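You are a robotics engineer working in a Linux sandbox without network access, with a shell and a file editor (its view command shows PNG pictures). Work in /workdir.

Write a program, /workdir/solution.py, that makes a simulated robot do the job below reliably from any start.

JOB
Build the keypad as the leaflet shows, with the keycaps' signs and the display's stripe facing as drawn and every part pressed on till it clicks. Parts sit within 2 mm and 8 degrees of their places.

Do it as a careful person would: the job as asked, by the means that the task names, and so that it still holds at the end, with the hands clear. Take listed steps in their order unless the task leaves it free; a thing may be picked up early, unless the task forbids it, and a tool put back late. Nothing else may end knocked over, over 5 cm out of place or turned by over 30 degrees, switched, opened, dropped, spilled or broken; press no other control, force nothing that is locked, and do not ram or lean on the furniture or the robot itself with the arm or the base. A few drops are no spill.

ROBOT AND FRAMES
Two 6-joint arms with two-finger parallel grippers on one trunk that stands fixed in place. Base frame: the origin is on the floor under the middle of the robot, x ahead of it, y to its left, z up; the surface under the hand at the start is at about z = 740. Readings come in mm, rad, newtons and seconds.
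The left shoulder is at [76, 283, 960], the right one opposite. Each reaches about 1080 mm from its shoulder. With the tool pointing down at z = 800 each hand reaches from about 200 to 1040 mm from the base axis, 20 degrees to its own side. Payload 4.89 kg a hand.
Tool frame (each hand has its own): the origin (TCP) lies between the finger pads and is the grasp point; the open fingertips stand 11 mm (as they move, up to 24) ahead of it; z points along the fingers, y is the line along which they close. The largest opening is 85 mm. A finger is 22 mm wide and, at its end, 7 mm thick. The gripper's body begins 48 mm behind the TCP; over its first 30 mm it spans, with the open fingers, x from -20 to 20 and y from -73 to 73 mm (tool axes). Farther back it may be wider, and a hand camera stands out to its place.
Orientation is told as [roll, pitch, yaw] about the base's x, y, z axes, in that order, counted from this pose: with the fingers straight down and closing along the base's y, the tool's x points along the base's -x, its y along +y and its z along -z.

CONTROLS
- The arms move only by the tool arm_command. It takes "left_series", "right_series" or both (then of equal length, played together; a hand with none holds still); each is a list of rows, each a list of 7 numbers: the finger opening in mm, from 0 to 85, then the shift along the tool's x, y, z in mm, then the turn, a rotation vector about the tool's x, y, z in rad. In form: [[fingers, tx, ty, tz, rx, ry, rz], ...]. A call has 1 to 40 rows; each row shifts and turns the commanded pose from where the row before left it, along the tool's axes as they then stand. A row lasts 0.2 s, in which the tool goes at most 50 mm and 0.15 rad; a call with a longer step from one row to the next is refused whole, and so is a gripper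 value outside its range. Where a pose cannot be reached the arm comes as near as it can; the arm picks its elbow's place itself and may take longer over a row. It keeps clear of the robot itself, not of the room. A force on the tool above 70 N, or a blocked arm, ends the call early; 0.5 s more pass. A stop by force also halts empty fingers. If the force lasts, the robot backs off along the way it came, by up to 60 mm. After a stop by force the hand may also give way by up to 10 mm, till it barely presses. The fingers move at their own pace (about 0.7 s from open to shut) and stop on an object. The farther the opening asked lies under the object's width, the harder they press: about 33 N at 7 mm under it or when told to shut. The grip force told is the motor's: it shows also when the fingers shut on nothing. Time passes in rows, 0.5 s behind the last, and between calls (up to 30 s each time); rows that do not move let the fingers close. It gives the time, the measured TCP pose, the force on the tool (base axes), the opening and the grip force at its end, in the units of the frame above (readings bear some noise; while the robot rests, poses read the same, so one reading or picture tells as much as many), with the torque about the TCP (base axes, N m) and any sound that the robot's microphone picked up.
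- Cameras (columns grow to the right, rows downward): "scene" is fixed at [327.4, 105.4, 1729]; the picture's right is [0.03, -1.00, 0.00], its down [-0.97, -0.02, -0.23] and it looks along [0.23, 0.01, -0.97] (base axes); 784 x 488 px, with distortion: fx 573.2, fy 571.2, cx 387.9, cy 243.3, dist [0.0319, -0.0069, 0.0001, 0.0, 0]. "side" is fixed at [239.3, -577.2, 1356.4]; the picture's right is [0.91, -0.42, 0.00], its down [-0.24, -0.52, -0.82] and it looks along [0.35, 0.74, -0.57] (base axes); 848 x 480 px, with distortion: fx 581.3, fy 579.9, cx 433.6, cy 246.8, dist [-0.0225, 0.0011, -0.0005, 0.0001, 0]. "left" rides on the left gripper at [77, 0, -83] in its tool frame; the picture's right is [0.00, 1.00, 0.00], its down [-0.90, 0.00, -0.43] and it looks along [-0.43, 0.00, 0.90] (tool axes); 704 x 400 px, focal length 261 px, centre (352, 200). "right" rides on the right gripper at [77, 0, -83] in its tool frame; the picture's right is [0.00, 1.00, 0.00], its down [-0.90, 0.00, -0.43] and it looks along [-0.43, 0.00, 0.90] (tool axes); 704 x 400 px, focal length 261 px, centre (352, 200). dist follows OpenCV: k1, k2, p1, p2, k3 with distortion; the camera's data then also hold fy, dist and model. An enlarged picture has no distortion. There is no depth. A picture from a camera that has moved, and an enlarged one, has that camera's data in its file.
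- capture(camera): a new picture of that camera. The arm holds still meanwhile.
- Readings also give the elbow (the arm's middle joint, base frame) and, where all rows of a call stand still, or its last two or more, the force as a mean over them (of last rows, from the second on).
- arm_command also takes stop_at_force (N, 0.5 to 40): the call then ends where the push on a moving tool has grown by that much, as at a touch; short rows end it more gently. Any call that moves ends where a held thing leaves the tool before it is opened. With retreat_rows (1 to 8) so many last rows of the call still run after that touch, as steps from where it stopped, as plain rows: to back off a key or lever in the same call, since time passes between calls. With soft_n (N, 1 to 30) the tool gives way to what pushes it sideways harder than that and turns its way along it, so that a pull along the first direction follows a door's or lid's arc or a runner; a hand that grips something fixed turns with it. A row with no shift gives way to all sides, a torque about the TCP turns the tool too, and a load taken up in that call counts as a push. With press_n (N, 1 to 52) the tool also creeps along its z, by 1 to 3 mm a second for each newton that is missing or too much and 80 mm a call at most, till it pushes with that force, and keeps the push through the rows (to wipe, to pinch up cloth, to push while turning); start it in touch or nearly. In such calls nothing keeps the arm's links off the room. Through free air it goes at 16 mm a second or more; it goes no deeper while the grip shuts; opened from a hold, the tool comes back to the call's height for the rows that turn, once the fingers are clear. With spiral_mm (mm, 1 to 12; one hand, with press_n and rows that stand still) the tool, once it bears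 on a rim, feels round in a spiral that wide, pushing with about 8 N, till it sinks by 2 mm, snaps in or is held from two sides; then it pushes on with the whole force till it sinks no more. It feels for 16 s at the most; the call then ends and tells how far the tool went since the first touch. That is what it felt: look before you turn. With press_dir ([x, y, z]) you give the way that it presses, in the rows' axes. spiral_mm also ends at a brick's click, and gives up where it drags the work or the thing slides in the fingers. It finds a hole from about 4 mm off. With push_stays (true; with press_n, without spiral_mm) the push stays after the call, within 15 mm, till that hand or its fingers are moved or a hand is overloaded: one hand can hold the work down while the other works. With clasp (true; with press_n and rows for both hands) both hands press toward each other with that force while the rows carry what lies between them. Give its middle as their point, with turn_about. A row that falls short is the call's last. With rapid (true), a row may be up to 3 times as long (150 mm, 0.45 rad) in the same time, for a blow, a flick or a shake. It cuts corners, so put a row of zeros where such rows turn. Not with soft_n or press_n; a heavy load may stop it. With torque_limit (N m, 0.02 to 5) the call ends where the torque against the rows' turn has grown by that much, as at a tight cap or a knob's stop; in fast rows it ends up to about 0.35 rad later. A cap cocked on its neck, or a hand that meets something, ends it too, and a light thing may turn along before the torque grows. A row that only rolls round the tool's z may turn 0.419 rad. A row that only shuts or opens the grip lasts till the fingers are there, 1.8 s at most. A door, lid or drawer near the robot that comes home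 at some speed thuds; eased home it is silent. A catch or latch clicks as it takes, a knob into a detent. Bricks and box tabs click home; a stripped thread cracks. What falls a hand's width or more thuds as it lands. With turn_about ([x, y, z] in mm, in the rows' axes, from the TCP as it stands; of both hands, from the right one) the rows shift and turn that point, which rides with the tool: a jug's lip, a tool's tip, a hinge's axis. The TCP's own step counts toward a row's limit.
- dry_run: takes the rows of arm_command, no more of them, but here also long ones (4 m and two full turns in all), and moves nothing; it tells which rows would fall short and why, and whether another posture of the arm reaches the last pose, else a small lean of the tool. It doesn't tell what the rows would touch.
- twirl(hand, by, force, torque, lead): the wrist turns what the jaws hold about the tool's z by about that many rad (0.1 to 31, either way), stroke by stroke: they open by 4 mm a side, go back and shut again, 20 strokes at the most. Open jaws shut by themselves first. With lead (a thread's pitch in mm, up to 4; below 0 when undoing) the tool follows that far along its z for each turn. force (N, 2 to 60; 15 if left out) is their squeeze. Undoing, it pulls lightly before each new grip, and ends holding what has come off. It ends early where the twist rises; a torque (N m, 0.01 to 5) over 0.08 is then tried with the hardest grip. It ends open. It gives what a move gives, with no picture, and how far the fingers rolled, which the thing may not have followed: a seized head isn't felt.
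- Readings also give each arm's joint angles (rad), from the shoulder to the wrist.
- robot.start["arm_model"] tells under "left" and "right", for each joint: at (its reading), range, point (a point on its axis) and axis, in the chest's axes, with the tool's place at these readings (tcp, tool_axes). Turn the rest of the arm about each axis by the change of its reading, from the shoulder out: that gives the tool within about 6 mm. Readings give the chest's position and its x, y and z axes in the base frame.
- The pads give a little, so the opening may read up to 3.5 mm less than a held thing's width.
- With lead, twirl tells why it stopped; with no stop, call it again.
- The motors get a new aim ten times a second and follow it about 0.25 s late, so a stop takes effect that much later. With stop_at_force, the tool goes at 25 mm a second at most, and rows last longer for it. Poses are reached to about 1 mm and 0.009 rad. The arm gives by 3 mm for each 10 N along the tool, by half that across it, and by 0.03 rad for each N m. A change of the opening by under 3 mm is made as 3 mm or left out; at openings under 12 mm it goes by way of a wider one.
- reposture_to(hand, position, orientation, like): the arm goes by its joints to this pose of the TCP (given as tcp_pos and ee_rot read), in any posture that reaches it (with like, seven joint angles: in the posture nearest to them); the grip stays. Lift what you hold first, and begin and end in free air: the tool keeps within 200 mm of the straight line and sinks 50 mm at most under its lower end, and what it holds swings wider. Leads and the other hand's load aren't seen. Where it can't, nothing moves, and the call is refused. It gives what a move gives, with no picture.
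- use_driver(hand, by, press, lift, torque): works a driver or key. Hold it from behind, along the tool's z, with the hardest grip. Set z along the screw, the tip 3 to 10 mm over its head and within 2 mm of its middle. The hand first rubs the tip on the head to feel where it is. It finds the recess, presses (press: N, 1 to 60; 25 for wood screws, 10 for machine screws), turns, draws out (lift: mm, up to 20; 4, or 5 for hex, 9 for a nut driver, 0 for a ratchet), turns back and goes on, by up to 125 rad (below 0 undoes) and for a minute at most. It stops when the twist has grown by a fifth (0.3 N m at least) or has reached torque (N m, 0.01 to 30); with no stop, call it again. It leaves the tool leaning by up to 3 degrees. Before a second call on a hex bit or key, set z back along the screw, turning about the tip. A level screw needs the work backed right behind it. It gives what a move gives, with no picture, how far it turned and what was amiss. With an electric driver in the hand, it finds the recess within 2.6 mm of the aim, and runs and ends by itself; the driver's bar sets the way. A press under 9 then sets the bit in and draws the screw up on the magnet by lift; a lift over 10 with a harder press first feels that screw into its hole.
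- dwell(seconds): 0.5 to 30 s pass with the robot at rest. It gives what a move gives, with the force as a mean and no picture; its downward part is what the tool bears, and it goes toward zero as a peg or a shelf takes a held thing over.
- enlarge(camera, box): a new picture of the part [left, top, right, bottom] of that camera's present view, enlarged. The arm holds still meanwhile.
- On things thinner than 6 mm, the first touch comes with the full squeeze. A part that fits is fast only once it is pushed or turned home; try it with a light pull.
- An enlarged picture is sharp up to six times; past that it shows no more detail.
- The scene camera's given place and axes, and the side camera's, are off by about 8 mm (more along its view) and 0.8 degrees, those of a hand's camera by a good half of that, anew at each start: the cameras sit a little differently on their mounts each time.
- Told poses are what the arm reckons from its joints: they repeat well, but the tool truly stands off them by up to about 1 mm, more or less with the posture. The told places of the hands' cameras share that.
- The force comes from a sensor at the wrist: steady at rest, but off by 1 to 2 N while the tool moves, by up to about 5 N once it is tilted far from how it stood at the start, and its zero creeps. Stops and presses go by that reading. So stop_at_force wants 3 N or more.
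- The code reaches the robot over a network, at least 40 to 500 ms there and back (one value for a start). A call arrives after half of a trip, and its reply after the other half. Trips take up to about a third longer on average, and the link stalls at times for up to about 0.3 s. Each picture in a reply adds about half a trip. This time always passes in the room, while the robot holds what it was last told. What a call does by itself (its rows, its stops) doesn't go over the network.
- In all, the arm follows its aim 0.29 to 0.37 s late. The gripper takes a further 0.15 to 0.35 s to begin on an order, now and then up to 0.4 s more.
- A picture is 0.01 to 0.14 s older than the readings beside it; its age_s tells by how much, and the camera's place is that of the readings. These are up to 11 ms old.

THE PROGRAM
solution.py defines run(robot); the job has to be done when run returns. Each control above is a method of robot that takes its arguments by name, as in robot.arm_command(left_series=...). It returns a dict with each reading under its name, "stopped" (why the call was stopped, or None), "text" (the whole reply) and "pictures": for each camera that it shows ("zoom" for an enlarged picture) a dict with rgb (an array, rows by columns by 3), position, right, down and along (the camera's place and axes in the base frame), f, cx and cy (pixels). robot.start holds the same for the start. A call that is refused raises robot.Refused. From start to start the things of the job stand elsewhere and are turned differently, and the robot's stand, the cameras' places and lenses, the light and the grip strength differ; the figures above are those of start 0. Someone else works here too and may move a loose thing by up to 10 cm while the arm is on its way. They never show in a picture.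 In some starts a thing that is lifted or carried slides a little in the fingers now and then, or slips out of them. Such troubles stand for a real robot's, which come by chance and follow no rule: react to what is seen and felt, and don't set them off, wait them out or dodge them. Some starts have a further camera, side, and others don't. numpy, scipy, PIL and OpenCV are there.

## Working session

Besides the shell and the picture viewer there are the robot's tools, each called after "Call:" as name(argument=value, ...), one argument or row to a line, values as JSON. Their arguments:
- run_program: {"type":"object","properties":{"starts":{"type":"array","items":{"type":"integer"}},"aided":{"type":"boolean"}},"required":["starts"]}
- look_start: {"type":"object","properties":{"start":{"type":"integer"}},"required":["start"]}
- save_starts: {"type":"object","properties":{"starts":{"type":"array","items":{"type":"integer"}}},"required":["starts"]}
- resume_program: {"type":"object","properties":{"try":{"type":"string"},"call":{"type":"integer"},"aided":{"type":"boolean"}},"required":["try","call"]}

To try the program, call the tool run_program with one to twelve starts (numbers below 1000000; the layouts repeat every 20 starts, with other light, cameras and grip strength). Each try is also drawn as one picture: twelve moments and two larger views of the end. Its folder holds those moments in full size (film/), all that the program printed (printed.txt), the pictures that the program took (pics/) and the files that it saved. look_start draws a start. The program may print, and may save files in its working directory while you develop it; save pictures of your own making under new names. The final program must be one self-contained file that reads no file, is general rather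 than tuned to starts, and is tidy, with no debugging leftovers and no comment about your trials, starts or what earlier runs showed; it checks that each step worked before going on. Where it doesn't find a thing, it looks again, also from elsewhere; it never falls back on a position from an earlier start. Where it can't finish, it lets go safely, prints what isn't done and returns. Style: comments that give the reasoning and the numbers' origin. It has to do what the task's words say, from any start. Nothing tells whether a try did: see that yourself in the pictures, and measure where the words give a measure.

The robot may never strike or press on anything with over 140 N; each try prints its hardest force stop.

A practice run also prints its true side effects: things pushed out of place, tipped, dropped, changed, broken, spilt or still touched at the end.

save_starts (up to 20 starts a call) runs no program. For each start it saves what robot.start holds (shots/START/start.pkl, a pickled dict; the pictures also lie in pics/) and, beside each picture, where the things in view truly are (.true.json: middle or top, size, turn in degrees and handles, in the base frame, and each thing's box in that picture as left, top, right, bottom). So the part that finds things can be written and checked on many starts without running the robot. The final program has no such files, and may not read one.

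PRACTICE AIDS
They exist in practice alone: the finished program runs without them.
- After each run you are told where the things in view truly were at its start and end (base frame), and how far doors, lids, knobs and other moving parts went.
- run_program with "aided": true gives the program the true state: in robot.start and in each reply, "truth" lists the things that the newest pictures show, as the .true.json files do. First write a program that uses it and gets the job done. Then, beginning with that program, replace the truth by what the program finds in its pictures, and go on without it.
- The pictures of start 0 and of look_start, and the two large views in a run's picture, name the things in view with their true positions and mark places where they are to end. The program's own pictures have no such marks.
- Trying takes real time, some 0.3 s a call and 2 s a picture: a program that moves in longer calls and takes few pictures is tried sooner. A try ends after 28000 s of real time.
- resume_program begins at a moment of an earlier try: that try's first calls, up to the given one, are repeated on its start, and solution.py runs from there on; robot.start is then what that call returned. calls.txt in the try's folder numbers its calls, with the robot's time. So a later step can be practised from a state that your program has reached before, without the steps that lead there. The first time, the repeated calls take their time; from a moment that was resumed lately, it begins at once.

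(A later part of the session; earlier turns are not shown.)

View /workdir/view/g.png

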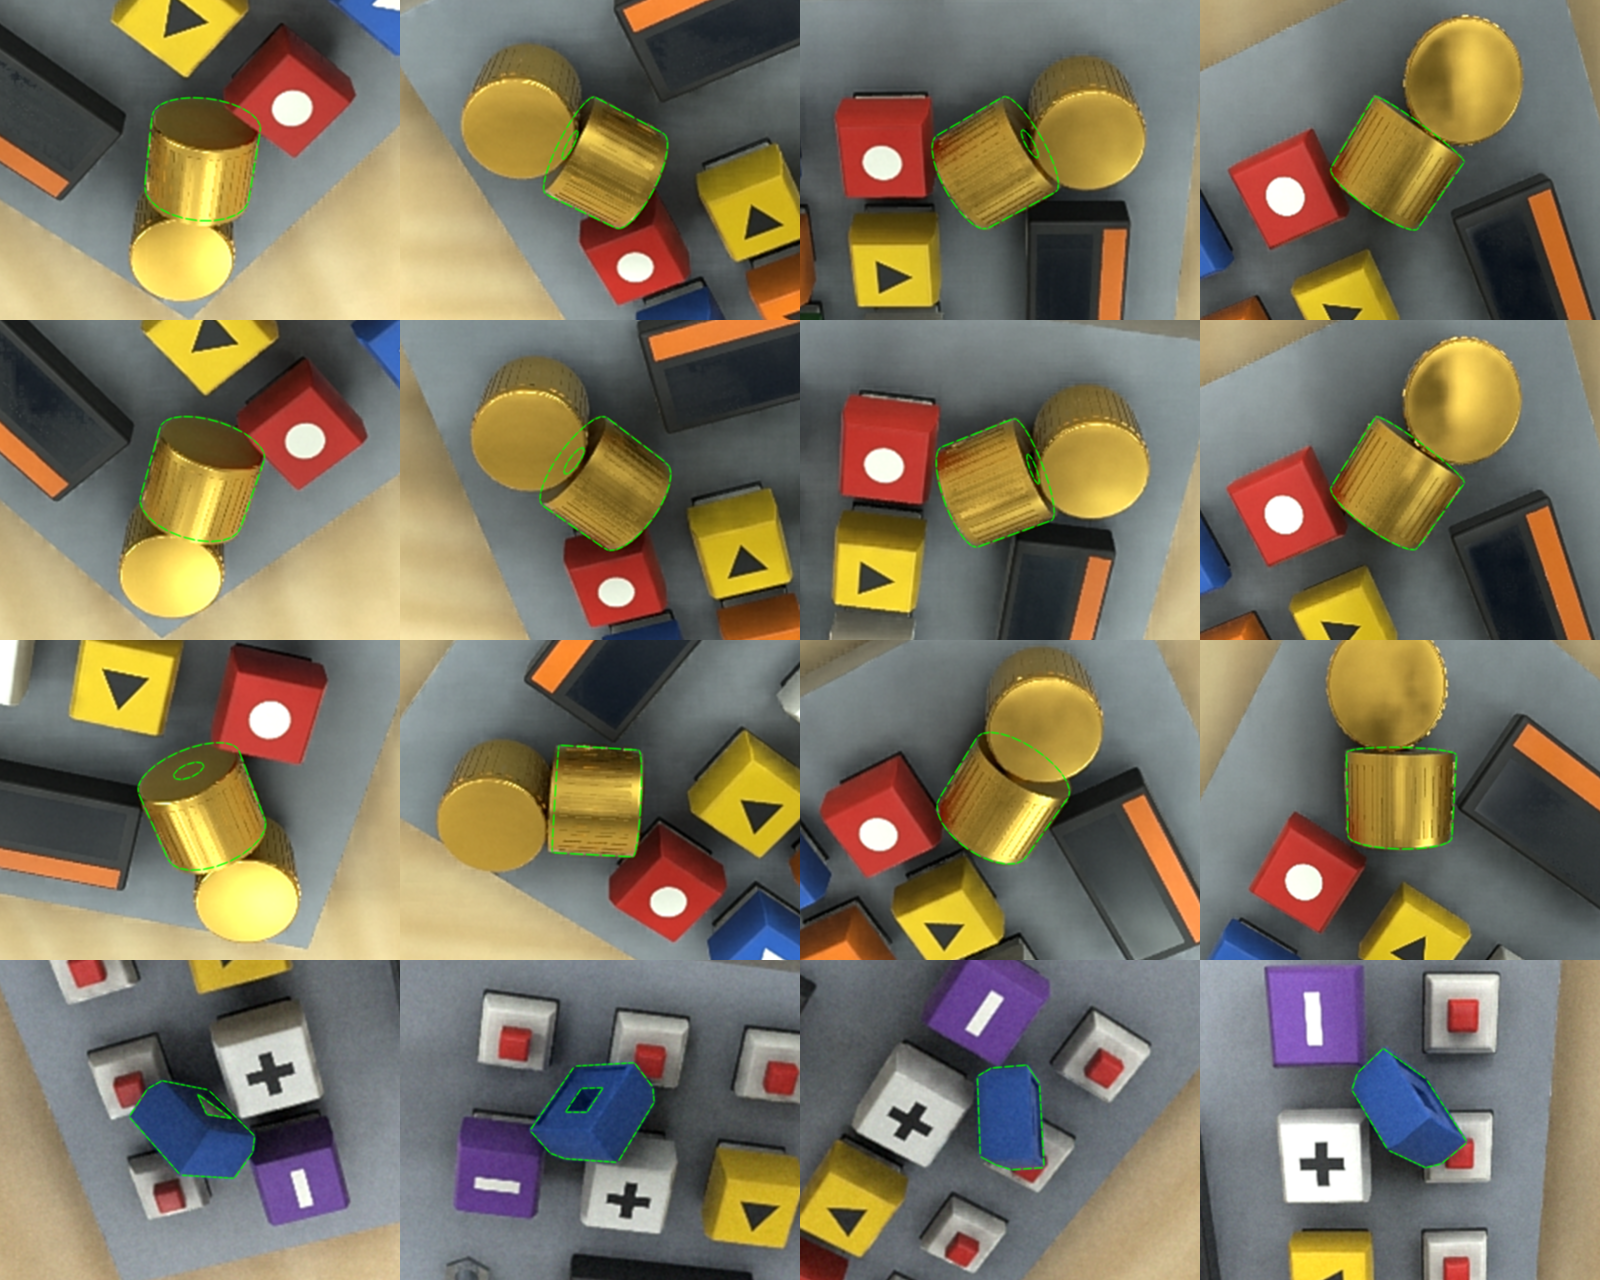

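```bash
cd /workdir && wc -l src/*.py && cat mk.sh && cat src/d_job.py
```

```text
  187 src/a_geometry.py
  269 src/b2_stray.py
  267 src/b_vision.py
  162 src/c_hand.py
  660 src/d_job.py
   20 src/dbg.py
   28 src/x_drop.py
   24 src/x_inject.py
   16 src/x_lean.py
   31 src/x_side.py
   40 src/x_test1.py
   30 src/x_test2.py
 1734 total
#!/bin/bash
cd /workdir
if [ "$1" = final ]; then cat src/a_geometry.py src/b_vision.py src/b2_stray.py src/c_hand.py src/d_job.py | grep -v '#DBG' > solution.py
else cat src/a_geometry.py src/dbg.py src/b_vision.py src/b2_stray.py src/c_hand.py src/d_job.py $1 > solution.py; fi
python3 -c "import solution"


# ---------------------------------------------------------------- the job

@dataclass(eq=False)
class Step:
    kind: Kind
    seat: np.ndarray  # the part's pose in the case's frame, once it is home
    entry: float  # it meets its hole, stem or shaft this far above the seat
    label: str


def plan():
    """The leaflet's steps 2 to 7, in their order. The heights follow from the parts' sizes."""
    steps = [Step(SWITCH, pose((*key, -5.0)), 5.0, f"switch {n + 1}") for n, key in enumerate(KEYS)]
    steps.append(Step(DISPLAY, pose((*SLOT, -5.0)), 5.0, "display"))  # stripe toward the back edge
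    # Quarter turns as drawn: the arrows point up (yellow), left (blue), down (orange), right (green).
    caps = ((RED, 0), (YELLOW, 1), (WHITE, 0), (PURPLE, 0), (BLUE, 2), (ORANGE, -1), (GREEN, 0), (BLACK, 0))
    steps += [Step(kind, pose((*key, 6.4), turns * QUARTER), 3.6, kind.name)
              for key, (kind, turns) in zip(KEYS, caps)]
    return steps + [Step(KNOB, pose((*shaft, 2.8)), 10.7, side + " knob")
                    for shaft, side in zip(SHAFTS, ("left", "right"))]


class Trouble(Exception):
    """A step can't be finished."""


TRAVEL_Z = TABLE_Z + 50  # fingertips; a held part then clears the finished keypad (38 mm) by 5 mm
TABLE_EDGE = 310  # nearer to the robot than this, what shows may be the floor or the robot's foot
LEVEL = (3, 3, 0, 0, 0, 0.05)  # doubt in the case's pose once its height has been felt


class Job:
    def __init__(self, robot):
        self.hands = Hand(robot, "left"), Hand(robot, "right")
        self.active = None
        self.case = None
        self.case_lost = False
        self.loose = []
        self.leaflet = np.zeros((0, 2))  # points of its outline, as if they lay on the table
        self.done = []
        self.vain = 0  # grasps in a row that have missed a stray part
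        self.dice = np.random.default_rng(0)
        self.standpoints = itertools.cycle(((0, 230), (-50, 160), (-30, 290)))

    # ------------------------------------------------------------ getting about

    def rise(self, hand):
        if hand.at[2] < TRAVEL_Z - 2:
            hand.move(shifted(hand.aim, z=TRAVEL_Z - hand.at[2]))

    def park(self, hand):
        self.rise(hand)
        hand.move(pose((430, 400 * hand.sign, TABLE_Z + 260)))

    def use(self, hand):
        """One hand works at a time; the other waits high up on its own side."""
        if self.active is not hand:
            self.park(self.hands[hand is self.hands[0]])
            self.active = hand
            self.case[2, 3] = hand.plate_z  # the two arms reckon it differently by some tenths
        self.rise(hand)
        return hand

    def hand_for(self, at):
        """The hand of that side, but no change of hands for a part near the middle."""
        if self.active and at[1] * self.active.sign > -60:
            return self.active
        return self.hands[int(at[1] < 0)]

    def case_clearance(self, at):
        """Distance from the case's sides; below 0 over the case."""
        local = apply(inverse(self.case), (*at[:2], 0))[:2]
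        beyond = abs(local) - np.array(CASE_SIZE) / 2
        return norm(np.maximum(beyond, 0)) + min(beyond.max(), 0)

    def leaflet_foot(self, y):
        """The x at which the leaflet stands, if it does at this y."""
        beside = self.leaflet[abs(self.leaflet[:, 1] - y) < 60]
        return beside[:, 0].min() if len(beside) else math.inf

    def awkwardness(self, hand, frame):
        """A cost for a pose of the hand: its wrist near the stop (3.05 rad), its camera near the leaflet.

        The camera stands out 100 mm, 90 mm up, where the leaning leaflet is 35 mm behind its foot.
        """
        twist = abs(hand.twist(frame[:3, 3], yaw_of(frame)))
        x, y, _ = apply(pose(frame[:3, 3], yaw_of(frame)), (-100, 0, 0))
        return 0.3 * twist + 100 * (twist > 2.9) + 2 * max(0, 15 - (self.leaflet_foot(y) + 35 - x))

    # ------------------------------------------------------------ looking round

    def survey(self):
        """From 316 mm up, two pictures a hand cover the table as far as the arms reach.

        Each further survey is taken from a little elsewhere.
        """
        if self.active:
            self.park(self.active)
        self.active, views = None, []
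        ahead, aside = next(self.standpoints)
        for x in (680, 420):
            for hand in self.hands:
                hand.move(pose((x + ahead, aside * hand.sign, TABLE_Z + 316)), opening=85)
                views.append(hand.enlarge(OVER_FINGERS))
        return views

    def look_down(self, hand, at, yaw=0.0):
        """A view that reaches 130 mm and more to all sides of a point."""
        self.rise(hand)
        hand.move(pose((min(at[0], self.leaflet_foot(at[1])), at[1], TABLE_Z + 210), yaw), opening=85)
        return hand.enlarge(OVER_FINGERS)

    def note(self, view):
        """Bring the list of loose parts up to date with a view.

        Parts that touch can't be named, so one stays listed until its place is seen to be bare.
        """
        seen, rims = sightings(view), patches(view)[0]

        def stale(old):
            place = np.r_[old.at, TABLE_Z + 7]
            bare = all(cv2.pointPolygonTest(rim, view.project(place).tolist(), False) < 0 for rim in rims)
            in_sight = view.shows(view.project(circle(70) + place)).all()
            return (bare and in_sight) or any(apart(old.at, new.at) < 20 for new in seen)

        listed = [old for old in self.loose if not stale(old)] + seen
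        self.loose = [each for each in listed if self.case_clearance(each.at) > 0]

    def measure_case(self, view, guess, doubt=LEVEL):
        """The case's pose if enough of its edges fit near the guess, else None."""
        covered = view.hidden.copy()
        for step in self.done:
            view.hide(step.kind.body(guess @ step.seat))
        frame, share = fit([view], CASE, guess, doubt, 2.5)
        pieces = len(outline(view, CASE, frame)[0])
        view.hidden = covered
        print("case", P6(guess), P6(frame), round(share, 2), pieces)  #DBG
        return frame if share > 0.7 and pieces > 25 else None  # 25 pieces: about one side

    def search_case(self, view, near, radius):
        """Look for the case within radius of a point. Gives its pose, or None."""
        # A built-up case is nearly the same after half a turn, but a push doesn't turn it that far.
        yaws = full_circle(math.radians(3))
        if self.case is not None:
            yaws = yaw_of(self.case) + np.radians(np.arange(-75, 76, 3))
        middle = np.r_[near[:2], view.hand.plate_z]
        overhead = Overhead(view, middle, radius + 110)
        guess = search(overhead, CASE, [pose(middle, yaw) for yaw in yaws], radius)
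        if view.hand.calibrated:
            return self.measure_case(view, guess)
        guess = search(view, CASE, [nudged(guess, (0, 0, z, 0, 0, turn)) for z in range(-12, 13, 4)
                                    for turn in np.linspace(-0.04, 0.04, 5)], 12)
        return self.measure_case(view, guess, (5, 5, 10, 0.03, 0.03, 0.1))

    def keep_case(self, hand, frame):
        self.case, self.case_lost = pose(np.r_[frame[:2, 3], hand.plate_z], yaw_of(frame)), False

    def find_case(self, views):
        """Try the large patches of a survey for the case. Those at the table's back are the leaflet."""
        large = []
        for view in views:
            for rim in patches(view)[0]:
                flat = view.on_level(rim, TABLE_Z)[:, :2]
                middle, sides, _ = cv2.minAreaRect(flat.astype("f4"))
                on_table = abs(middle[1]) < 450 and middle[0] > TABLE_EDGE - 30
                if max(sides) > 90 and min(sides) > 20 and on_table:
                    large.append((sides[0] * sides[1], view, flat, middle))
        large.sort(key=lambda patch: abs(patch[0] - 20000))  # mm^2 that the case covers, with its walls
        for _, view, _, middle in large:
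            frame = self.search_case(view, middle, 70)
            if frame is not None:
                self.keep_case(view.hand, frame)
                self.leaflet = np.vstack([self.leaflet] + [flat[::5] for _, _, flat, at in large
                                                           if self.case_clearance(at) > 20 and at[0] > 650])
                print("leaflet", self.leaflet.min(0) if len(self.leaflet) else None)  #DBG
                return True
        return False

    def refind_case(self, hand):
        """Look for the case from higher up, where a push of 100 mm to any side is still in the picture."""
        self.rise(hand)
        x, y, z = self.case[:3, 3]
        for height, yaw in ((170, 0), (290, 0), (220, 0.8), (220, -0.8)):
            hand.move(pose((min(x + 30, self.leaflet_foot(y) - 40), y, z + height), yaw))
            frame = self.search_case(hand.look((x, y, z), 1.3), (x, y), height - 30)
            if frame is not None:
                self.keep_case(hand, frame)
                return
        raise Trouble("the case is no longer to be found")

    # ------------------------------------------------------------ calibrating a hand's camera

    def fit_mount(self, hand):
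        """Find the camera's place on the hand, all but its height, from four views of the case.

        With the hand turned between the views, an error in that place moves the case about.
        """
        sights = []
        for yaw, offset, zoom in ((0, (25, 0, 130), 1.7), (-1.1, (20, 25, 75), 1.5),
                                  (0, (0, -30, 50), 1.5), (1.1, (20, 0, 75), 1.5)):
            top = self.case[:3, 3]
            hand.move(pose(top, yaw) @ pose(offset), opening=85)
            view = hand.look(top, zoom)
            frame = self.search_case(view, top, 110)
            if frame is None:
                self.refind_case(hand)
                return False
            self.keep_case(hand, frame)
            if apart(top, frame[:2, 3]) > 25:  # more than the camera's error: it has been pushed
                return False
            sights.append(Edges(view, CASE, frame, 2.0))
        told = hand.mount

        def misses(values):
            hand.mount = nudged(told, values[:6])
            return [edges.misses(nudged(self.case, (*values[6:8], 0, 0, 0, values[8]))) for edges in sights]

        values = np.zeros(9)
        for loss in ("linear", "cauchy"):
            values = least_squares(lambda trial: np.concatenate(misses(trial)), values, x_scale="jac",
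                                   loss=loss, f_scale=0.3).x
        print("cal", values, np.array([np.median(abs(e)) for e in misses(values)]))  #DBG
        if max(np.median(abs(each)) for each in misses(values)) > 0.7:  # pixels: three times an edge's noise
            hand.mount = told
            return False
        self.case = nudged(self.case, (*values[6:8], 0, 0, 0, values[8]))
        return True

    def feel_plate(self, hand):
        """Touch the bare strip between the keys and the slot, which fixes the camera's height."""
        above = pose(apply(self.case, (0, 10.5, 30)), wrap(yaw_of(self.case), math.pi))
        hand.move(above, opening=0)
        touched = not hand.move(shifted(above, z=-42), step=1.5, stop_at_force=4)
        felt = hand.at[2]
        hand.move(above)
        frame = self.measure_case(hand.look(self.case[:3, 3], 1.4), self.case)
        if not touched or frame is None or apart(frame[:2, 3], self.case[:2, 3]) > 2:
            self.refind_case(hand)  # the case has been pushed, so the touch may have been elsewhere
            return False
        hand.mount = shifted(hand.mount, z=felt - hand.plate_z)
        hand.plate_z = self.case[2, 3] = felt
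        print("plate", P6(self.case), "mount", P6(hand.mount))  #DBG
        return True

    def calibrate(self, hand):
        self.use(hand)
        hand.calibrated = any(self.fit_mount(hand) for _ in range(4))
        if not (hand.calibrated and any(self.feel_plate(hand) for _ in range(3))):
            raise Trouble(f"the {hand.side} hand's camera couldn't be calibrated on the case")

    # ------------------------------------------------------------ taking a part that stands on the table

    def finger_clearance(self, sighting, grasp):
        """Room between the open fingers and the case or the other loose parts."""
        half = sighting.kind.opening / 2
        rim = apply(grasp, [(x, y, 0) for x in (-11, 0, 11) for y in (-half - 13, -half, half, half + 13)])
        gaps = [apart(point, other.at) - other.kind.radius
                for point in rim for other in self.loose if other is not sighting]
        return min(gaps + [self.case_clearance(point) for point in rim])

    def best_seat(self, hand, step, held):
        """Of the turns in which the part looks as drawn, the one that suits the hand best: (cost, seat).

        Among the keys the fingers should close across the rows, which have the wider gap.
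        """
        options = []
        for turn in full_circle(step.kind.period or QUARTER):
            seat = step.seat @ pose(yaw=turn)
            target = self.case @ seat @ inverse(held)
            along = abs(math.sin(yaw_of(target) - yaw_of(self.case))) * (step.kind.grip_turn == QUARTER)
            options.append((self.awkwardness(hand, target) + 2 * along, seat))
        return min(options, key=lambda option: option[0])

    def choose_grasp(self, hand, step, sighting, frame):
        """The grasp that suits the hand best, both here and at the part's place."""
        def cost(grasp):
            return (self.awkwardness(hand, grasp) + self.best_seat(hand, step, inverse(grasp) @ frame)[0]
                    + 0.5 * max(0, 5 - self.finger_clearance(sighting, grasp)))

        return min((frame @ pose((0, 0, step.kind.tip_z), turn) for turn in full_circle(step.kind.grip_turn)),
                   key=cost)

    def take(self, hand, step, near):
        """Measure the part twice, ever closer, and grip it. Gives its pose in the hand, or None."""
        kind, table = step.kind, hand.plate_z - CASE_HEIGHT
        doubt = (3, 3, 0, 0, 0, 0.1 if kind.period else 0)
        hand.move(pose((*near, TABLE_Z + 68)), opening=kind.opening)
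        wide = hand.look((*near, table), 2.2)
        self.note(wide)
        sighting = min((each for each in self.loose if each.kind is kind and apart(each.at, near) < 25),
                       key=lambda each: apart(each.at, near), default=None)
< truncated lines 313-384 >
...now, hang_then = (-(lowest @ frame[2, :3]).min() for frame in (hand.pose, spot))
        print("EVENT put down", P6(spot), round(hang_now, 1), round(hang_then, 1))  #DBG
        height = TRAVEL_Z + max(0, hang_now - 7)
        hand.move(shifted(hand.aim, z=max(0, height - hand.at[2])), step=15)
        # The hand keeps its lean on the way, and changes it only over the free spot.
        leaning = pose(-hand.aim[:3, 3]) @ hand.aim
        hand.move(pose((*spot[:2, 3], height), yaw_of(spot) - hand.yaw) @ leaning, step=25)
        hand.move(shifted(spot, z=hang_then + 25))
        if hand.move(shifted(spot, z=hang_then + 5), step=4, stop_at_force=6):
            hand.touch(10)
        print("set at", P6(hand.pose @ held), hand.at[2] - spot[2, 3] - hang_then)  #DBG
        hand.grip(hand.gap + 12)
        self.rise(hand)
        return kind.middle(spot @ held)

    # ------------------------------------------------------------ getting a dropped part back

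    def surroundings(self, loose):
        """The case as built so far, and these loose parts."""
        top = rectangle(*CASE_SIZE)
        things = [(("wall",), np.vstack([top - (0, 0, 0.1), top - (0, 0, CASE_HEIGHT)])), (("plate",), top)]
        things += [(("hole",), hole + (0, 0, 0.01)) for hole in HOLES]
        things += [(("steel",), drum(*size, 8) + (*shaft, 0))
                   for shaft in SHAFTS for size in ((13, 2), (6.5, 13))]  # the nut and the shaft
        for step in self.done:
            shape = step.kind.shape
            for paint, corners in zip(shape.paints, shape.solids + shape.marks):
                things.append(((paint,), np.maximum(apply(step.seat, corners), (-math.inf, -math.inf, 0))))
        things = [(paints, apply(self.case, corners)) for paints, corners in things]
        table = self.case[2, 3] - CASE_HEIGHT
        for other in loose:
            bounds = drum(2 * other.kind.radius + 4, other.kind.height, 8) + (*other.at, table)
            things.append((("wood", *other.kind.shape.paints), bounds))
        return Surroundings(things, table)

    def lying_at(self, x, y):
        """Where the middle of a part that lies there is likely to be."""
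        return x, y, self.case[2, 3] + (11 if self.case_clearance((x, y)) < 0 else 8 - CASE_HEIGHT)

    def hunt(self, kind, near):
        """Yield the places where a part may lie, from ever wider looks.

        The last look doesn't trust the list of loose parts, where it may stand under a wrong name.
        """
        listed = [other for other in self.loose if other.kind is not kind or apart(other.at, near) > 13]
        self.loose = listed
        for wide, known in ((False, listed), (True, listed), (True, [])):
            hand = self.use(self.hand_for(near))
            if wide or self.case_lost or self.case_clearance(near) < 60:
                self.refind_case(hand)
            views = self.survey() if wide else [self.look_down(hand, near, yaw) for yaw in (1.2, -1.2)]
            grid = np.array([[self.lying_at(x, y) for x in range(240, 900, 4)] for y in range(-540, 541, 4)])
            found = [(strength - apart(at, near) / 500 - (at[0] < TABLE_EDGE), at)
                     for strength, at in suspects(kind, views, self.surroundings(known), grid)
                     if at[0] < self.leaflet_foot(at[1]) and (wide or apart(at, near) < 220)]
            found.sort(key=lambda each: -each[0])
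            print("suspects", [(round(float(a), 2), b) for a, b in found[:6]])  #DBG
            for view in views:
                self.note(view)
            yield from (at for _, at in found[:8 if wide else 3])
            yield np.array(self.lying_at(*near))

    def examine(self, kind, near):
        """Look at a place from three sides and from above, and fit the part to what lies there."""
        hand, views = self.use(self.hand_for(near)), []
        stand = (min(near[0], self.leaflet_foot(near[1]) - 50), near[1], TABLE_Z + 62)
        turn = self.dice.uniform(-0.3, 0.3)  # so that a second look isn't the first over again
        for yaw, ahead in ((turn - 2, 0), (turn, 0), (turn + 2, 0), (hand.sign * -QUARTER, 55)):
            hand.move(pose(stand, yaw) @ pose((ahead, 0, 0)), opening=85)
            views.append(hand.look(near, 1.8))
            case = self.measure_case(views[-1], self.case) if self.case_clearance(near) < 30 else None
            if case is not None:
                self.keep_case(hand, case)
        dbg_state(self, hand, kind, near, 4)  #DBG
        around = self.surroundings([other for other in self.loose if apart(other.at, near) > 15])
        return find_pose(kind, views, around, near, self.dice)

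    def locate(self, kind, near):
        """The pose of a part that is astray.

        The part itself fits by over 0.35 in colour and over 0.6 in outline; other things stay
        under 0.05 in the one or under 0.3 in the other. In deep shade only its colour may tell.
        """
        fallback, least = None, 0.6
        for spot in self.hunt(kind, near):
            frame, colour, share = self.examine(kind, spot)
            print("EVENT examined", spot, P6(frame @ pose((0, 0, kind.height / 2))), round(share, 2), round(colour, 2))  #DBG
            if colour > 0.15 and share > 0.4:
                return frame
            if colour > least:
                fallback, least = frame, colour
        if fallback is None:
            raise Trouble("it is nowhere to be seen")
        return fallback

    def snatch(self, hand, kind, frame):
        """Grip a part however it lies. Gives its pose in the hand."""
        def cost(option):
            chance = 2 * self.vain * self.dice.random()  # a grasp that fails isn't tried for ever
            return option[0] + self.awkwardness(hand, option[1]) + chance

        room = self.surroundings(self.loose).room_round(frame[:3, 3])
        _, grasp, opening, width = min(free_grasps(kind, frame, room), key=cost)
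        print("EVENT snatch", P6(grasp), round(_, 1), DBG["grasp"][round(_, 4)])  #DBG
        back = grasp @ pose((0, 0, 25))
        above = shifted(back, z=max(0, TRAVEL_Z + 12 - back[2, 3]))
        hand.move(above, opening=opening)
        if hand.move(back, step=5, stop_at_force=8):
            hand.settle(grasp, step=3, stop_at_force=8)
        if norm(hand.at - grasp[:3, 3]) < 2.5:
            hand.grip(0)
            if abs(hand.gap - width) < 3:
                self.vain = 0
                return inverse(hand.pose) @ frame
            hand.grip(opening)
        print("EVENT snatch failed", hand.gap, hand.at - grasp[:3, 3])  #DBG
        hand.move(above)
        self.vain += 1
        raise Astray(kind.middle(frame), hemmed_in=True)

    def recover(self, step, astray):
        """Find a part that is astray.

        True if it has fallen into its own place, False if it stands free on the table. Any other
        way it is picked up and set down better, and is astray once more.
        """
        kind = step.kind
        frame = self.locate(kind, astray.near)
        middle = kind.middle(frame)
        self.loose = [other for other in self.loose if apart(other.at, middle) > 13]
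        off = inverse(self.case @ step.seat) @ frame
        if frame[2, 2] > 0.98:  # upright within 11 degrees
            if norm(off[:3, 3]) < 3 and abs(wrap(yaw_of(off), kind.period or 0.1)) < 0.15:
                return True
            on_table = frame[2, 3] < self.case[2, 3] - CASE_HEIGHT + 3
            if on_table and self.case_clearance(middle) > 30 and not astray.hemmed_in:
                self.loose.append(Sighting(kind, middle[:2]))
                return False
        hand = self.use(self.hand_for(middle))
        raise Astray(self.put_down(hand, kind, self.snatch(hand, kind, frame)))

    # ------------------------------------------------------------ mounting a part

    def in_hand(self, hand, kind, held):
        """The part's pose in the hand, or None if it has slid or turned in the fingers.

        One camera can hardly tell a shift along its view, so the height stays as gripped.
        """
        reckoned = hand.pose @ held
        frame, share = fit([hand.look(hand.at, kind.zoom)], kind.shape, reckoned, (1.5, 1.5, 0, 0, 0, 0))
        print("held", P6(held), P6(inverse(hand.pose) @ frame), round(share, 2))  #DBG
        steady = share > 0.6 and apart(frame[:2, 3], reckoned[:2, 3]) < 1.5
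        if not steady: print("EVENT slid", P6(held), P6(inverse(hand.pose) @ frame), round(share, 2))  #DBG
        return inverse(hand.pose) @ frame if steady and abs(hand.gap - kind.width) < 1.5 else None

    def over_seat(self, seat, held, height):
        """The upright pose of the hand that has the held part this high over its seat."""
        frame = self.case @ seat @ inverse(held)
        upright = pose(frame[:3, 3], yaw_of(frame))
        return shifted(upright, *(apply(self.case @ seat, (0, 0, height)) - apply(upright, held[:3, 3])))

    def bring(self, hand, step, held):
        """Carry the part to just over its place, and measure it and the case there.

        Gives the seat and the part's pose in the hand, or None if the part has to be put down.
        """
        def view_of_case(zoom):
            view = hand.look(self.case[:3, 3], zoom)
            view.hide(step.kind.body(hand.pose @ held))
            return view

        for _ in range(3):
            seat = self.best_seat(hand, step, held)[1]
            above = self.over_seat(seat, held, step.entry + 6)
            self.rise(hand)
            hand.move(shifted(above, z=TRAVEL_Z - above[2, 3]), step=25)
            arrived = hand.move(above, step=5, stop_at_force=6)
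            held = self.in_hand(hand, step.kind, held)
            if held is None:
                return None
            case = self.measure_case(view_of_case(1.4), self.case)
            if case is not None and arrived:
                self.keep_case(hand, case)
                return seat, held
            print("EVENT case moved", arrived)  #DBG
            self.rise(hand)
            case = self.search_case(view_of_case(1), self.case[:2, 3], 110)  # someone may have pushed it
            if case is None:
                break
            self.keep_case(hand, case)
        self.case_lost = True
        return None

    def insert(self, hand, step, seat, held):
        """Set the part in and press it. True if it is in its place, if perhaps not yet home."""
        home = self.over_seat(seat, held, 0)[2, 3]
        rim = home + 2.6  # a part that has gone in waits 1 to 2 mm over its seat, one on a rim 3.6 or more
        clicks = hand.clicks + 1
        hand.settle(self.over_seat(seat, held, step.entry + 2), stop_at_force=6)
        hand.touch(step.entry + 5)
        print("touch", P6(inverse(self.case @ seat) @ hand.pose @ held))  #DBG
        if hand.at[2] > rim:
            print("on rim", P6(inverse(self.case @ seat) @ hand.pose @ held))  #DBG
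            hand.feel_round()
        if hand.at[2] < rim:
            hand.press(clicks, home - 2)
        print("pressed", P6(inverse(self.case @ seat) @ hand.pose @ held), hand.clicks - clicks)  #DBG
        inside = hand.clicks >= clicks or hand.at[2] < home + 0.5
        if not inside: print("EVENT not inside", hand.at[2] - home)  #DBG
        self.case_lost = not inside
        return inside

    def place(self, step):
        """Fetch a part and leave it in its place. True if it has clicked there."""
        held = self.fetch(step)
        hand = self.active
        clicks = hand.clicks
        placing = self.bring(hand, step, held)
        if not (placing and self.insert(hand, step, *placing)):
            raise Astray(self.put_down(hand, step.kind, held))
        hand.grip(hand.gap + 3.6)  # about the least that the gripper does; it fits between the caps
        self.rise(hand)
        return hand.clicks > clicks

    def press_on_top(self, step):
        """Press a part that is in its place with the shut fingertips. True if it is then home."""
        hand = self.use(self.hand_for(self.case[:2, 3]))
        self.refind_case(hand)
        top = step.kind.height + step.seat[2, 3] + hand.plate_z
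        above = pose((*apply(self.case, step.seat[:3, 3])[:2], TRAVEL_Z))
        clicks = hand.clicks + 1
        hand.move(above, opening=0)
        hand.touch(TRAVEL_Z - top + 3)
        print("EVENT top press", round(hand.at[2] - top, 1))  #DBG
        hand.press(clicks, top - 2)
        print("EVENT top pressed", round(hand.at[2] - top, 1), hand.clicks - clicks)  #DBG
        home = hand.clicks >= clicks or abs(hand.at[2] - top) < 0.7  # before its click it is 1 mm higher
        self.rise(hand)
        return home

    def mount(self, step):
        astray = None
        for _ in range(25):  # turning an upside-down part over takes three or four rounds
            try:
                lies_in = astray is not None and self.recover(step, astray)
                if (not lies_in and self.place(step)) or self.press_on_top(step):
                    self.done.append(step)
                    return
                astray = Astray(apply(self.case, step.seat[:3, 3]))
            except Astray as news:
                astray = news
        raise Trouble("it couldn't be brought home")

    def build(self, steps):
        for _ in range(3):
            views = self.survey()
            if self.find_case(views):
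                break
        else:
            raise Trouble("the case wasn't found")
        for hand in self.hands:
            self.calibrate(hand)
        for view in views:
            self.note(view)
        print(sorted((s.kind.name, s.at.round().tolist()) for s in self.loose))  #DBG
        for step in steps:
            print("=====", step.label); DBG["tag"] = step.label  #DBG
            self.mount(step)
        if sum(hand.clicks for hand in self.hands) < len(steps):  # a click went unheard, or a part popped out
            for step in steps[len(KEYS):]:  # a keycap takes its switch down with it
                if not self.press_on_top(step):
                    self.done.remove(step)
                    raise Trouble("it doesn't sit at its height")

    def withdraw(self, hand):
        """Leave on the table whatever the hand still holds, and take the hand out of the way."""
        if hand.holding:
            hand.holding = False  # a slip now is no reason to stop
            self.rise(hand)
            hand.move(pose((*self.free_spot(hand, 0)[:2, 3], TRAVEL_Z), hand.yaw), step=25)
            hand.touch(TRAVEL_Z - TABLE_Z)
            hand.grip(hand.gap + 12)
        self.park(hand)


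def run(robot):
    job, steps = Job(robot), plan()
    try:
        job.build(steps)
        print("The keypad is built.")
    except (Trouble, robot.Refused) as trouble:
        left = [step.label for step in steps if step not in job.done]
        print(f"Not done: {', '.join(left)}. Stopped at the first of these: {trouble}.")
    dbg_save(job)  #DBG
    for hand in job.hands:
        job.withdraw(hand)
```

```bash
cd /workdir && cat src/a_geometry.py src/c_hand.py
```

```text
"""Build the keypad of the leaflet: eight switches, the display, eight keycaps, two knobs.

The hand cameras do all the seeing, each calibrated on the case first. Parts are told apart by
colour from high up, and measured close up by laying a model's outline on the picture's edges.
Over its place a part is measured again in the fingers, as is the case; then it is set in and
pressed until it clicks. A part that slips out is searched for, picked up however it lies, and
stood on the table to be taken anew.

Units are mm, rad and N. A pose is a 4 x 4 matrix. A part's origin is the middle of its
underside. The case's is the middle of its plate, with x toward the leaflet's right and y toward
the display.
"""
import itertools
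import math
from dataclasses import dataclass

import cv2
import numpy as np
from numpy.linalg import inv as inverse
from numpy.linalg import norm
from scipy.ndimage import gaussian_filter1d, map_coordinates
from scipy.optimize import least_squares
from scipy.spatial import ConvexHull
from scipy.spatial.transform import Rotation

QUARTER = math.pi / 2
TABLE_Z = 740.0  # as told; each hand then feels the true height of the case's plate


# ---------------------------------------------------------------- poses

def pose(at=(0, 0, 0), yaw=0.0, pitch=0.0, roll=0.0):
    result = np.eye(4)
    result[:3, :3] = Rotation.from_euler("xyz", (roll, pitch, yaw)).as_matrix()
    result[:3, 3] = at
    return result


def shifted(frame, x=0.0, y=0.0, z=0.0):
    """The pose moved along the base's axes."""
    return pose((x, y, z)) @ frame


def nudged(frame, change):
    """The pose moved along and turned about its own axes: change is (shift, rotation vector)."""
    step = np.eye(4)
    step[:3, :3] = cv2.Rodrigues(np.asarray(change[3:], float))[0]
    step[:3, 3] = change[:3]
    return frame @ step


def apply(frame, points):
    return np.asarray(points, float) @ frame[:3, :3].T + frame[:3, 3]


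def yaw_of(frame):
    return math.atan2(frame[1, 0], frame[0, 0])


def turn_of(frame):
    return Rotation.from_matrix(frame[:3, :3]).as_rotvec()


def wrap(angle, period=2 * math.pi):
    return (angle + period / 2) % period - period / 2


def full_circle(step):
    return np.arange(round(2 * math.pi / step)) * step


def apart(a, b):
    """Distance as seen from above."""
    return math.hypot(a[0] - b[0], a[1] - b[1])


# ---------------------------------------------------------------- the things of the job
# Sizes are from calibrated close-ups of the parts, good to about 0.2 mm.

def level(corners, z):
    return np.c_[np.asarray(corners, float), np.full(len(corners), z)]


def rectangle(width, depth, z=0, middle=(0, 0)):
    return level(np.array([[-1, -1], [1, -1], [1, 1], [-1, 1]]) * (width / 2, depth / 2) + middle, z)


def circle(diameter, z=0, corners=24):
    angles = full_circle(2 * math.pi / corners)
    return level(np.c_[np.cos(angles), np.sin(angles)] * diameter / 2, z)


def drum(diameter, height, corners=24):
    return np.vstack([circle(diameter, z, corners) for z in (0, height)])


def block(*storeys):
    """A convex solid from (width, depth, z) storeys, its upright edges rounded off by 0.3 mm."""
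    return np.vstack([rectangle(w - dw, d - dd, z) for w, d, z in storeys for dw, dd in ((0.6, 0), (0, 0.6))])


def facing(polygon):
    """1 if a level polygon runs anticlockwise as seen from above, else -1."""
    return np.sign(cv2.contourArea(polygon[:, :2].astype("f4"), True))


@dataclass
class Shape:
    solids: list  # convex solids, topmost first: their outlines show
    marks: list  # level polygons, anticlockwise as seen from where they show
    paints: tuple = ()  # of the solids, then of the marks
    piece: float = 2.0  # edges are measured in pieces this long
    slack: float = 0.25  # a piece fits if it lies this near an edge in the picture


@dataclass(eq=False)
class Kind:
    name: str
    shape: Shape
    colours: dict  # mm^2 of each colour that the part shows from high up
    period: float  # it looks the same after this turn (0: after any turn)
    grip_turn: float  # the fingers can take it again after this turn
    width: float  # between the faces that are gripped
    opening: float  # of the fingers on the way down: 5 mm to spare on each side
    tip_z: float  # height of the fingertips on the part
    radius: float
    height: float
    zoom: float = 5.0  # of a close-up that holds it whole

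    def body(self, frame):
        return apply(frame, np.vstack(self.shape.solids))

    def middle(self, frame):
        return apply(frame, (0, 0, self.height / 2))


def keycap(colour, sign, ink, period, colours):
    # With the tips 5.5 mm up the cap, the fingers' thick backs (from 6.5 mm above the tips)
    # pass over the neighbouring caps, while the upright skirt is still held.
    solid = block((17.9, 17.9, 0), (17.9, 17.9, 6.9), (15.7, 15.7, 9.9))
    socket = rectangle(6.4, 6.4, 0.8)[::-1]
    shape = Shape([solid], [level(np.array(sign)[:, :2], 10.4), socket], (colour, ink, colour))
    return Kind(colour + " keycap", shape, colours, period, grip_turn=QUARTER, width=17.5, opening=28,
                tip_z=5.5, radius=12.7, height=10.4)


ARROW = [(4.2, 0), (-3.1, 4.2), (-3.1, -4.2)]  # points along the cap's x
CROSS = [(x * c - y * s, x * s + y * c) for c, s in ((1, 0), (0, 1), (-1, 0), (0, -1))
         for x, y in ((4.5, -1.3), (4.5, 1.3), (1.3, 1.3))]
RED = keycap("red", circle(7.5, 0, 14), "white", QUARTER, dict(red=250, white=25))
YELLOW = keycap("yellow", ARROW, "black", 4 * QUARTER, dict(gold=380, sign=30))
WHITE = keycap("white", CROSS, "black", QUARTER, dict(white=300, sign=30))
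PURPLE = keycap("purple", rectangle(9.1, 2.7), "white", 2 * QUARTER, dict(purple=260, white=40))
BLUE = keycap("blue", ARROW, "white", 4 * QUARTER, dict(blue=260, white=110))
ORANGE = keycap("orange", ARROW, "black", 4 * QUARTER, dict(orange=340, sign=30))
GREEN = keycap("green", ARROW, "white", 4 * QUARTER, dict(green=280, white=20))
BLACK = keycap("black", rectangle(6.8, 6.8), "white", QUARTER, dict(dark=230, white=60))

# The fingers hold a switch's housing with their tips 4.5 to 6.8 mm up: lower they meet the
# flange, higher they ride up the taper.
SWITCH = Kind("switch",
              Shape([block((5.95, 5.95, 11.1), (5.95, 5.95, 13.9), (4.7, 4.7, 15)),
                     block((14.5, 14.5, 6.1), (14.5, 14.5, 8.9), (11.6, 11.6, 11.1)),
                     block((15.5, 15.5, 5), (15.5, 15.5, 6.1)),
                     block((11.5, 11.5, 0), (13.5, 13.5, 1.5), (13.5, 13.5, 5))],
                    [], ("red", "white", "black", "black")),
              dict(white=135, red=22, dark=5), period=QUARTER, grip_turn=QUARTER, width=14.8, opening=25,
              tip_z=5.6, radius=11.0, height=15.0)
DISPLAY = Kind("display",
               Shape([block((43.9, 21.8, 5), (43.9, 21.8, 12.9)),
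                      block((38, 16, 0), (40, 18, 1.4), (40, 18, 5))],
                     [rectangle(40.4, 4.9, 13.8, (0, 7.5))], ("black", "black", "orange"), piece=3.0),
               dict(dark=600, orange=280), period=4 * QUARTER, grip_turn=2 * QUARTER, width=21.9, opening=32,
               tip_z=7.0, radius=24.6, height=13.8, zoom=3.5)
KNOB = Kind("knob", Shape([drum(21.4, 16)], [circle(6.4, 0, 10)[::-1]], ("brass", "brass"), piece=3.0),
            dict(gold=420), period=0.0, grip_turn=QUARTER / 3, width=21.2, opening=32,
            tip_z=7.0, radius=10.8, height=16.0)
KINDS = (SWITCH, DISPLAY, KNOB, RED, YELLOW, WHITE, PURPLE, BLUE, ORANGE, GREEN, BLACK)

CASE_SIZE = (136.2, 112.1)
CASE_HEIGHT = 19.6
KEYS = [(x, y) for y in (-8, -36) for x in (-40.5, -13.5, 13.5, 40.5)]  # back row first
SLOT = (0, 31)
SHAFTS = [(-46, 31), (46, 31)]
HOLES = [rectangle(40.4, 18.4, 0, SLOT)] + [rectangle(14.2, 14.2, 0, key) for key in KEYS]
# The arm's 1 mm of error in height changes so large a thing's size in the picture by 0.5 mm a side.
CASE = Shape([], [rectangle(*CASE_SIZE)] + HOLES, piece=5.0, slack=0.5)


# ---------------------------------------------------------------- one arm

TIPS = 24.2  # the fingertips stand this far ahead of the TCP at small openings
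TOOL_AXES = np.array([-1.0, 1.0, -1.0])  # the tool's axes in the hand's frame
OVER_FINGERS = (132, 0, 572, 250)  # the part of a hand camera's picture that open fingers leave free


class Astray(Exception):
    """A part has slipped out, has been put aside or can't be taken: it has to be looked for."""

    def __init__(self, near, hemmed_in=False):
        self.near, self.hemmed_in = np.array(near[:2]), hemmed_in


class Hand:
    """An arm. Its frame lies between the fingertips: z up the fingers, y along their closing
    line, x away from the camera. With the fingers straight down, only its yaw is left."""

    def __init__(self, robot, side):
        self.robot, self.side = robot, side
        self.sign = 1 if side == "left" else -1
        self.read(robot.start)
        self.aim, self.yaw = self.pose.copy(), yaw_of(self.pose)
        self.opening = min(self.gap, 85.0)
        told = robot.start["pictures"][side]
        camera = pose(told["position"])
        axes = np.array([told["right"], told["down"], told["along"]]).T
        camera[:3, :3] = Rotation.from_matrix(axes).as_matrix()
        self.mount = inverse(self.pose) @ camera  # up to 10 mm off until it is calibrated
        self.lens = told["f"], np.array([told["cx"], told["cy"]])
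        self.plate_z = TABLE_Z + CASE_HEIGHT
        self.calibrated = False
        self.holding = False
        self.clicks = 0  # parts heard to snap home, less those heard to pop out again

    def read(self, reply):
        roll, pitch, yaw = reply[self.side + "_ee_rot"]
        self.pose = pose(reply[self.side + "_tcp_pos"], yaw, pitch, roll) @ pose((0, 0, -TIPS))
        self.gap = reply[self.side + "_finger_gap"]
        self.force = np.array(reply[self.side + "_ft_force"])

    @property
    def at(self):
        return self.pose[:3, 3]

    def fingers(self):
        """The pads (7 mm thick), their backs and their links as convex solids in the hand's frame."""
        inner = self.gap / 2
        lift = np.interp(self.gap, (22, 40, 60, 85), (0, 1.5, 5.5, 13))  # they swing up as they open
        profiles = (((0, 0), (7, 0), (7, 45), (0, 45)),
                    ((5, 6), (11, 6), (14, 12), (16, 50), (5, 50)),
                    ((5, 34), (20, 34), (60 - inner, 66), (-inner, 66)))
        return [np.array([(x, side * (inner + out), z + lift) for x in (-11, 11) for out, z in profile])
                for side in (-1, 1) for profile in profiles]

    def twist(self, at, yaw):
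        """The wrist's angle for this yaw over this point. It is 0 along the way from the shoulder."""
        return wrap(yaw - math.atan2(at[1] - 283 * self.sign, at[0] - 76))

    def wrist_yaw(self, frame):
        """The yaw of a pose, give or take the full turns that bring it within the wrist's range."""
        at = frame[:3, 3]
        return self.twist(at, yaw_of(frame)) - self.twist(at, 0)

    def command(self, rows, **options):
        series = {self.side + "_series": np.array(rows, float).tolist()}
        reply = self.robot.arm_command(**series, **options)
        self.read(reply)
        heard = str(reply.get("heard"))
        self.clicks += heard.count("snap") + heard.count("click") - heard.count("pop")
        dbg_call(self, rows, options, reply)  #DBG
        return reply

    def move(self, target, opening=None, step=45.0, **options):
        """Go straight to a pose, at most step mm and 0.14 rad a row. True if nothing stopped the hand."""
        if opening is not None:
            self.opening = opening
        here, there = (frame @ pose((0, 0, TIPS)) for frame in (self.aim, target))
        # Yaw and lean are blended apart, so that the wrist never takes the way over its stop.
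        yaw = self.wrist_yaw(target)
        start, end = (np.r_[frame[:3, 3], angle, turn_of(pose(yaw=-angle) @ frame)]
                      for frame, angle in ((here, self.yaw), (there, yaw)))
        way = end - start
        count = math.ceil(max(1, norm(way[:3]) / step, (abs(way[3]) + norm(way[4:])) / 0.14))
        path = [nudged(pose(stage[:3], stage[3]), np.r_[0, 0, 0, stage[4:]])
                for stage in np.linspace(start, end, count + 1)]
        changes = [inverse(before) @ after for before, after in zip(path, path[1:])]
        rows = [[self.opening, *each[:3, 3] * TOOL_AXES, *turn_of(each) * TOOL_AXES] for each in changes]
        free = not any(self.command(rows[n:n + 40], **options)["stopped"] for n in range(0, count, 40))
        self.aim = target.copy()
        self.follow_readings(free)
        self.check_hold()
        return free

    def follow_readings(self, free):
        """Rows are steps from the commanded pose, which isn't told. A stop puts it where the hand is;
        else keep the reckoning of it within the 0.7 mm and 0.007 rad by which the arm may stand off."""
        if not free:
            self.aim = self.pose.copy()
        elif norm(self.force) < 4:  # under a load the arm gives way
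            off = inverse(self.pose) @ self.aim
            limit = np.repeat((0.7, 0.007), 3)
            self.aim = nudged(self.pose, np.clip(np.r_[off[:3, 3], turn_of(off)], -limit, limit))
        self.yaw = self.wrist_yaw(self.aim)

    def check_hold(self):
        if self.holding and self.gap < 3:
            self.holding = False
            print("EVENT lost", self.at)  #DBG
            raise Astray(self.at)

    def settle(self, target, **options):
        """Move, then aim off by what is left: the arm only stops on a grid of about 1 mm."""
        free = self.move(target, **options)
        for _ in range(2):
            miss = target[:3, 3] - self.at
            if not free or abs(miss).max() < 0.6:
                break
            free = self.move(shifted(self.aim, *(0.8 * miss * (abs(miss) >= 0.6))))
        return free

    def grip(self, opening):
        self.opening = opening
        self.command([[opening, 0, 0, 0, 0, 0, 0]])
        self.holding = opening == 0 and self.gap > 3

    def touch(self, depth):
        """Go down slowly until the hand meets something, by at most depth."""
        self.move(shifted(self.aim, z=-depth), step=1.5, stop_at_force=6)

    def feel_round(self):
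        """Let a part that stands on a rim find its way in."""
        self.command([[self.opening, 0, 0, 0, 0, 0, 0]] * 3, press_n=10, spiral_mm=2.5)
        self.follow_readings(False)
        self.check_hold()

    def press(self, clicks, floor):
        """Push down until so many clicks are counted, with about 40 N at most and no lower than floor.

        The arm is a spring that pushes outward with a third of its load, enough to drag the
        case or to pry a switch loose. So each step (1.7 mm, 4.5 N) also gives way sideways.
        """
        for _ in range(14):
            if self.clicks >= clicks or self.force[2] > 38 or self.at[2] < floor:
                break
            self.move(shifted(self.aim, *(0.13 * self.force[:2]), -1.7))
        self.move(self.pose if self.force[2] > 4 else self.aim)  # takes the load off

    def look(self, point, zoom):
        """An enlarged picture round a point."""
        f, centre = self.lens
        local = apply(inverse(self.pose @ self.mount), point)
        half = centre / zoom
        middle = np.clip(local[:2] / local[2] * f + centre, half, 2 * centre - half)
        return self.enlarge([*(middle - half), *(middle + half)])

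    def enlarge(self, box):
        reply = self.robot.enlarge(camera=self.side, box=[float(v) for v in box])
        dbg_view(self, reply["pictures"]["zoom"])  #DBG
        return View(reply["pictures"]["zoom"], self)
```

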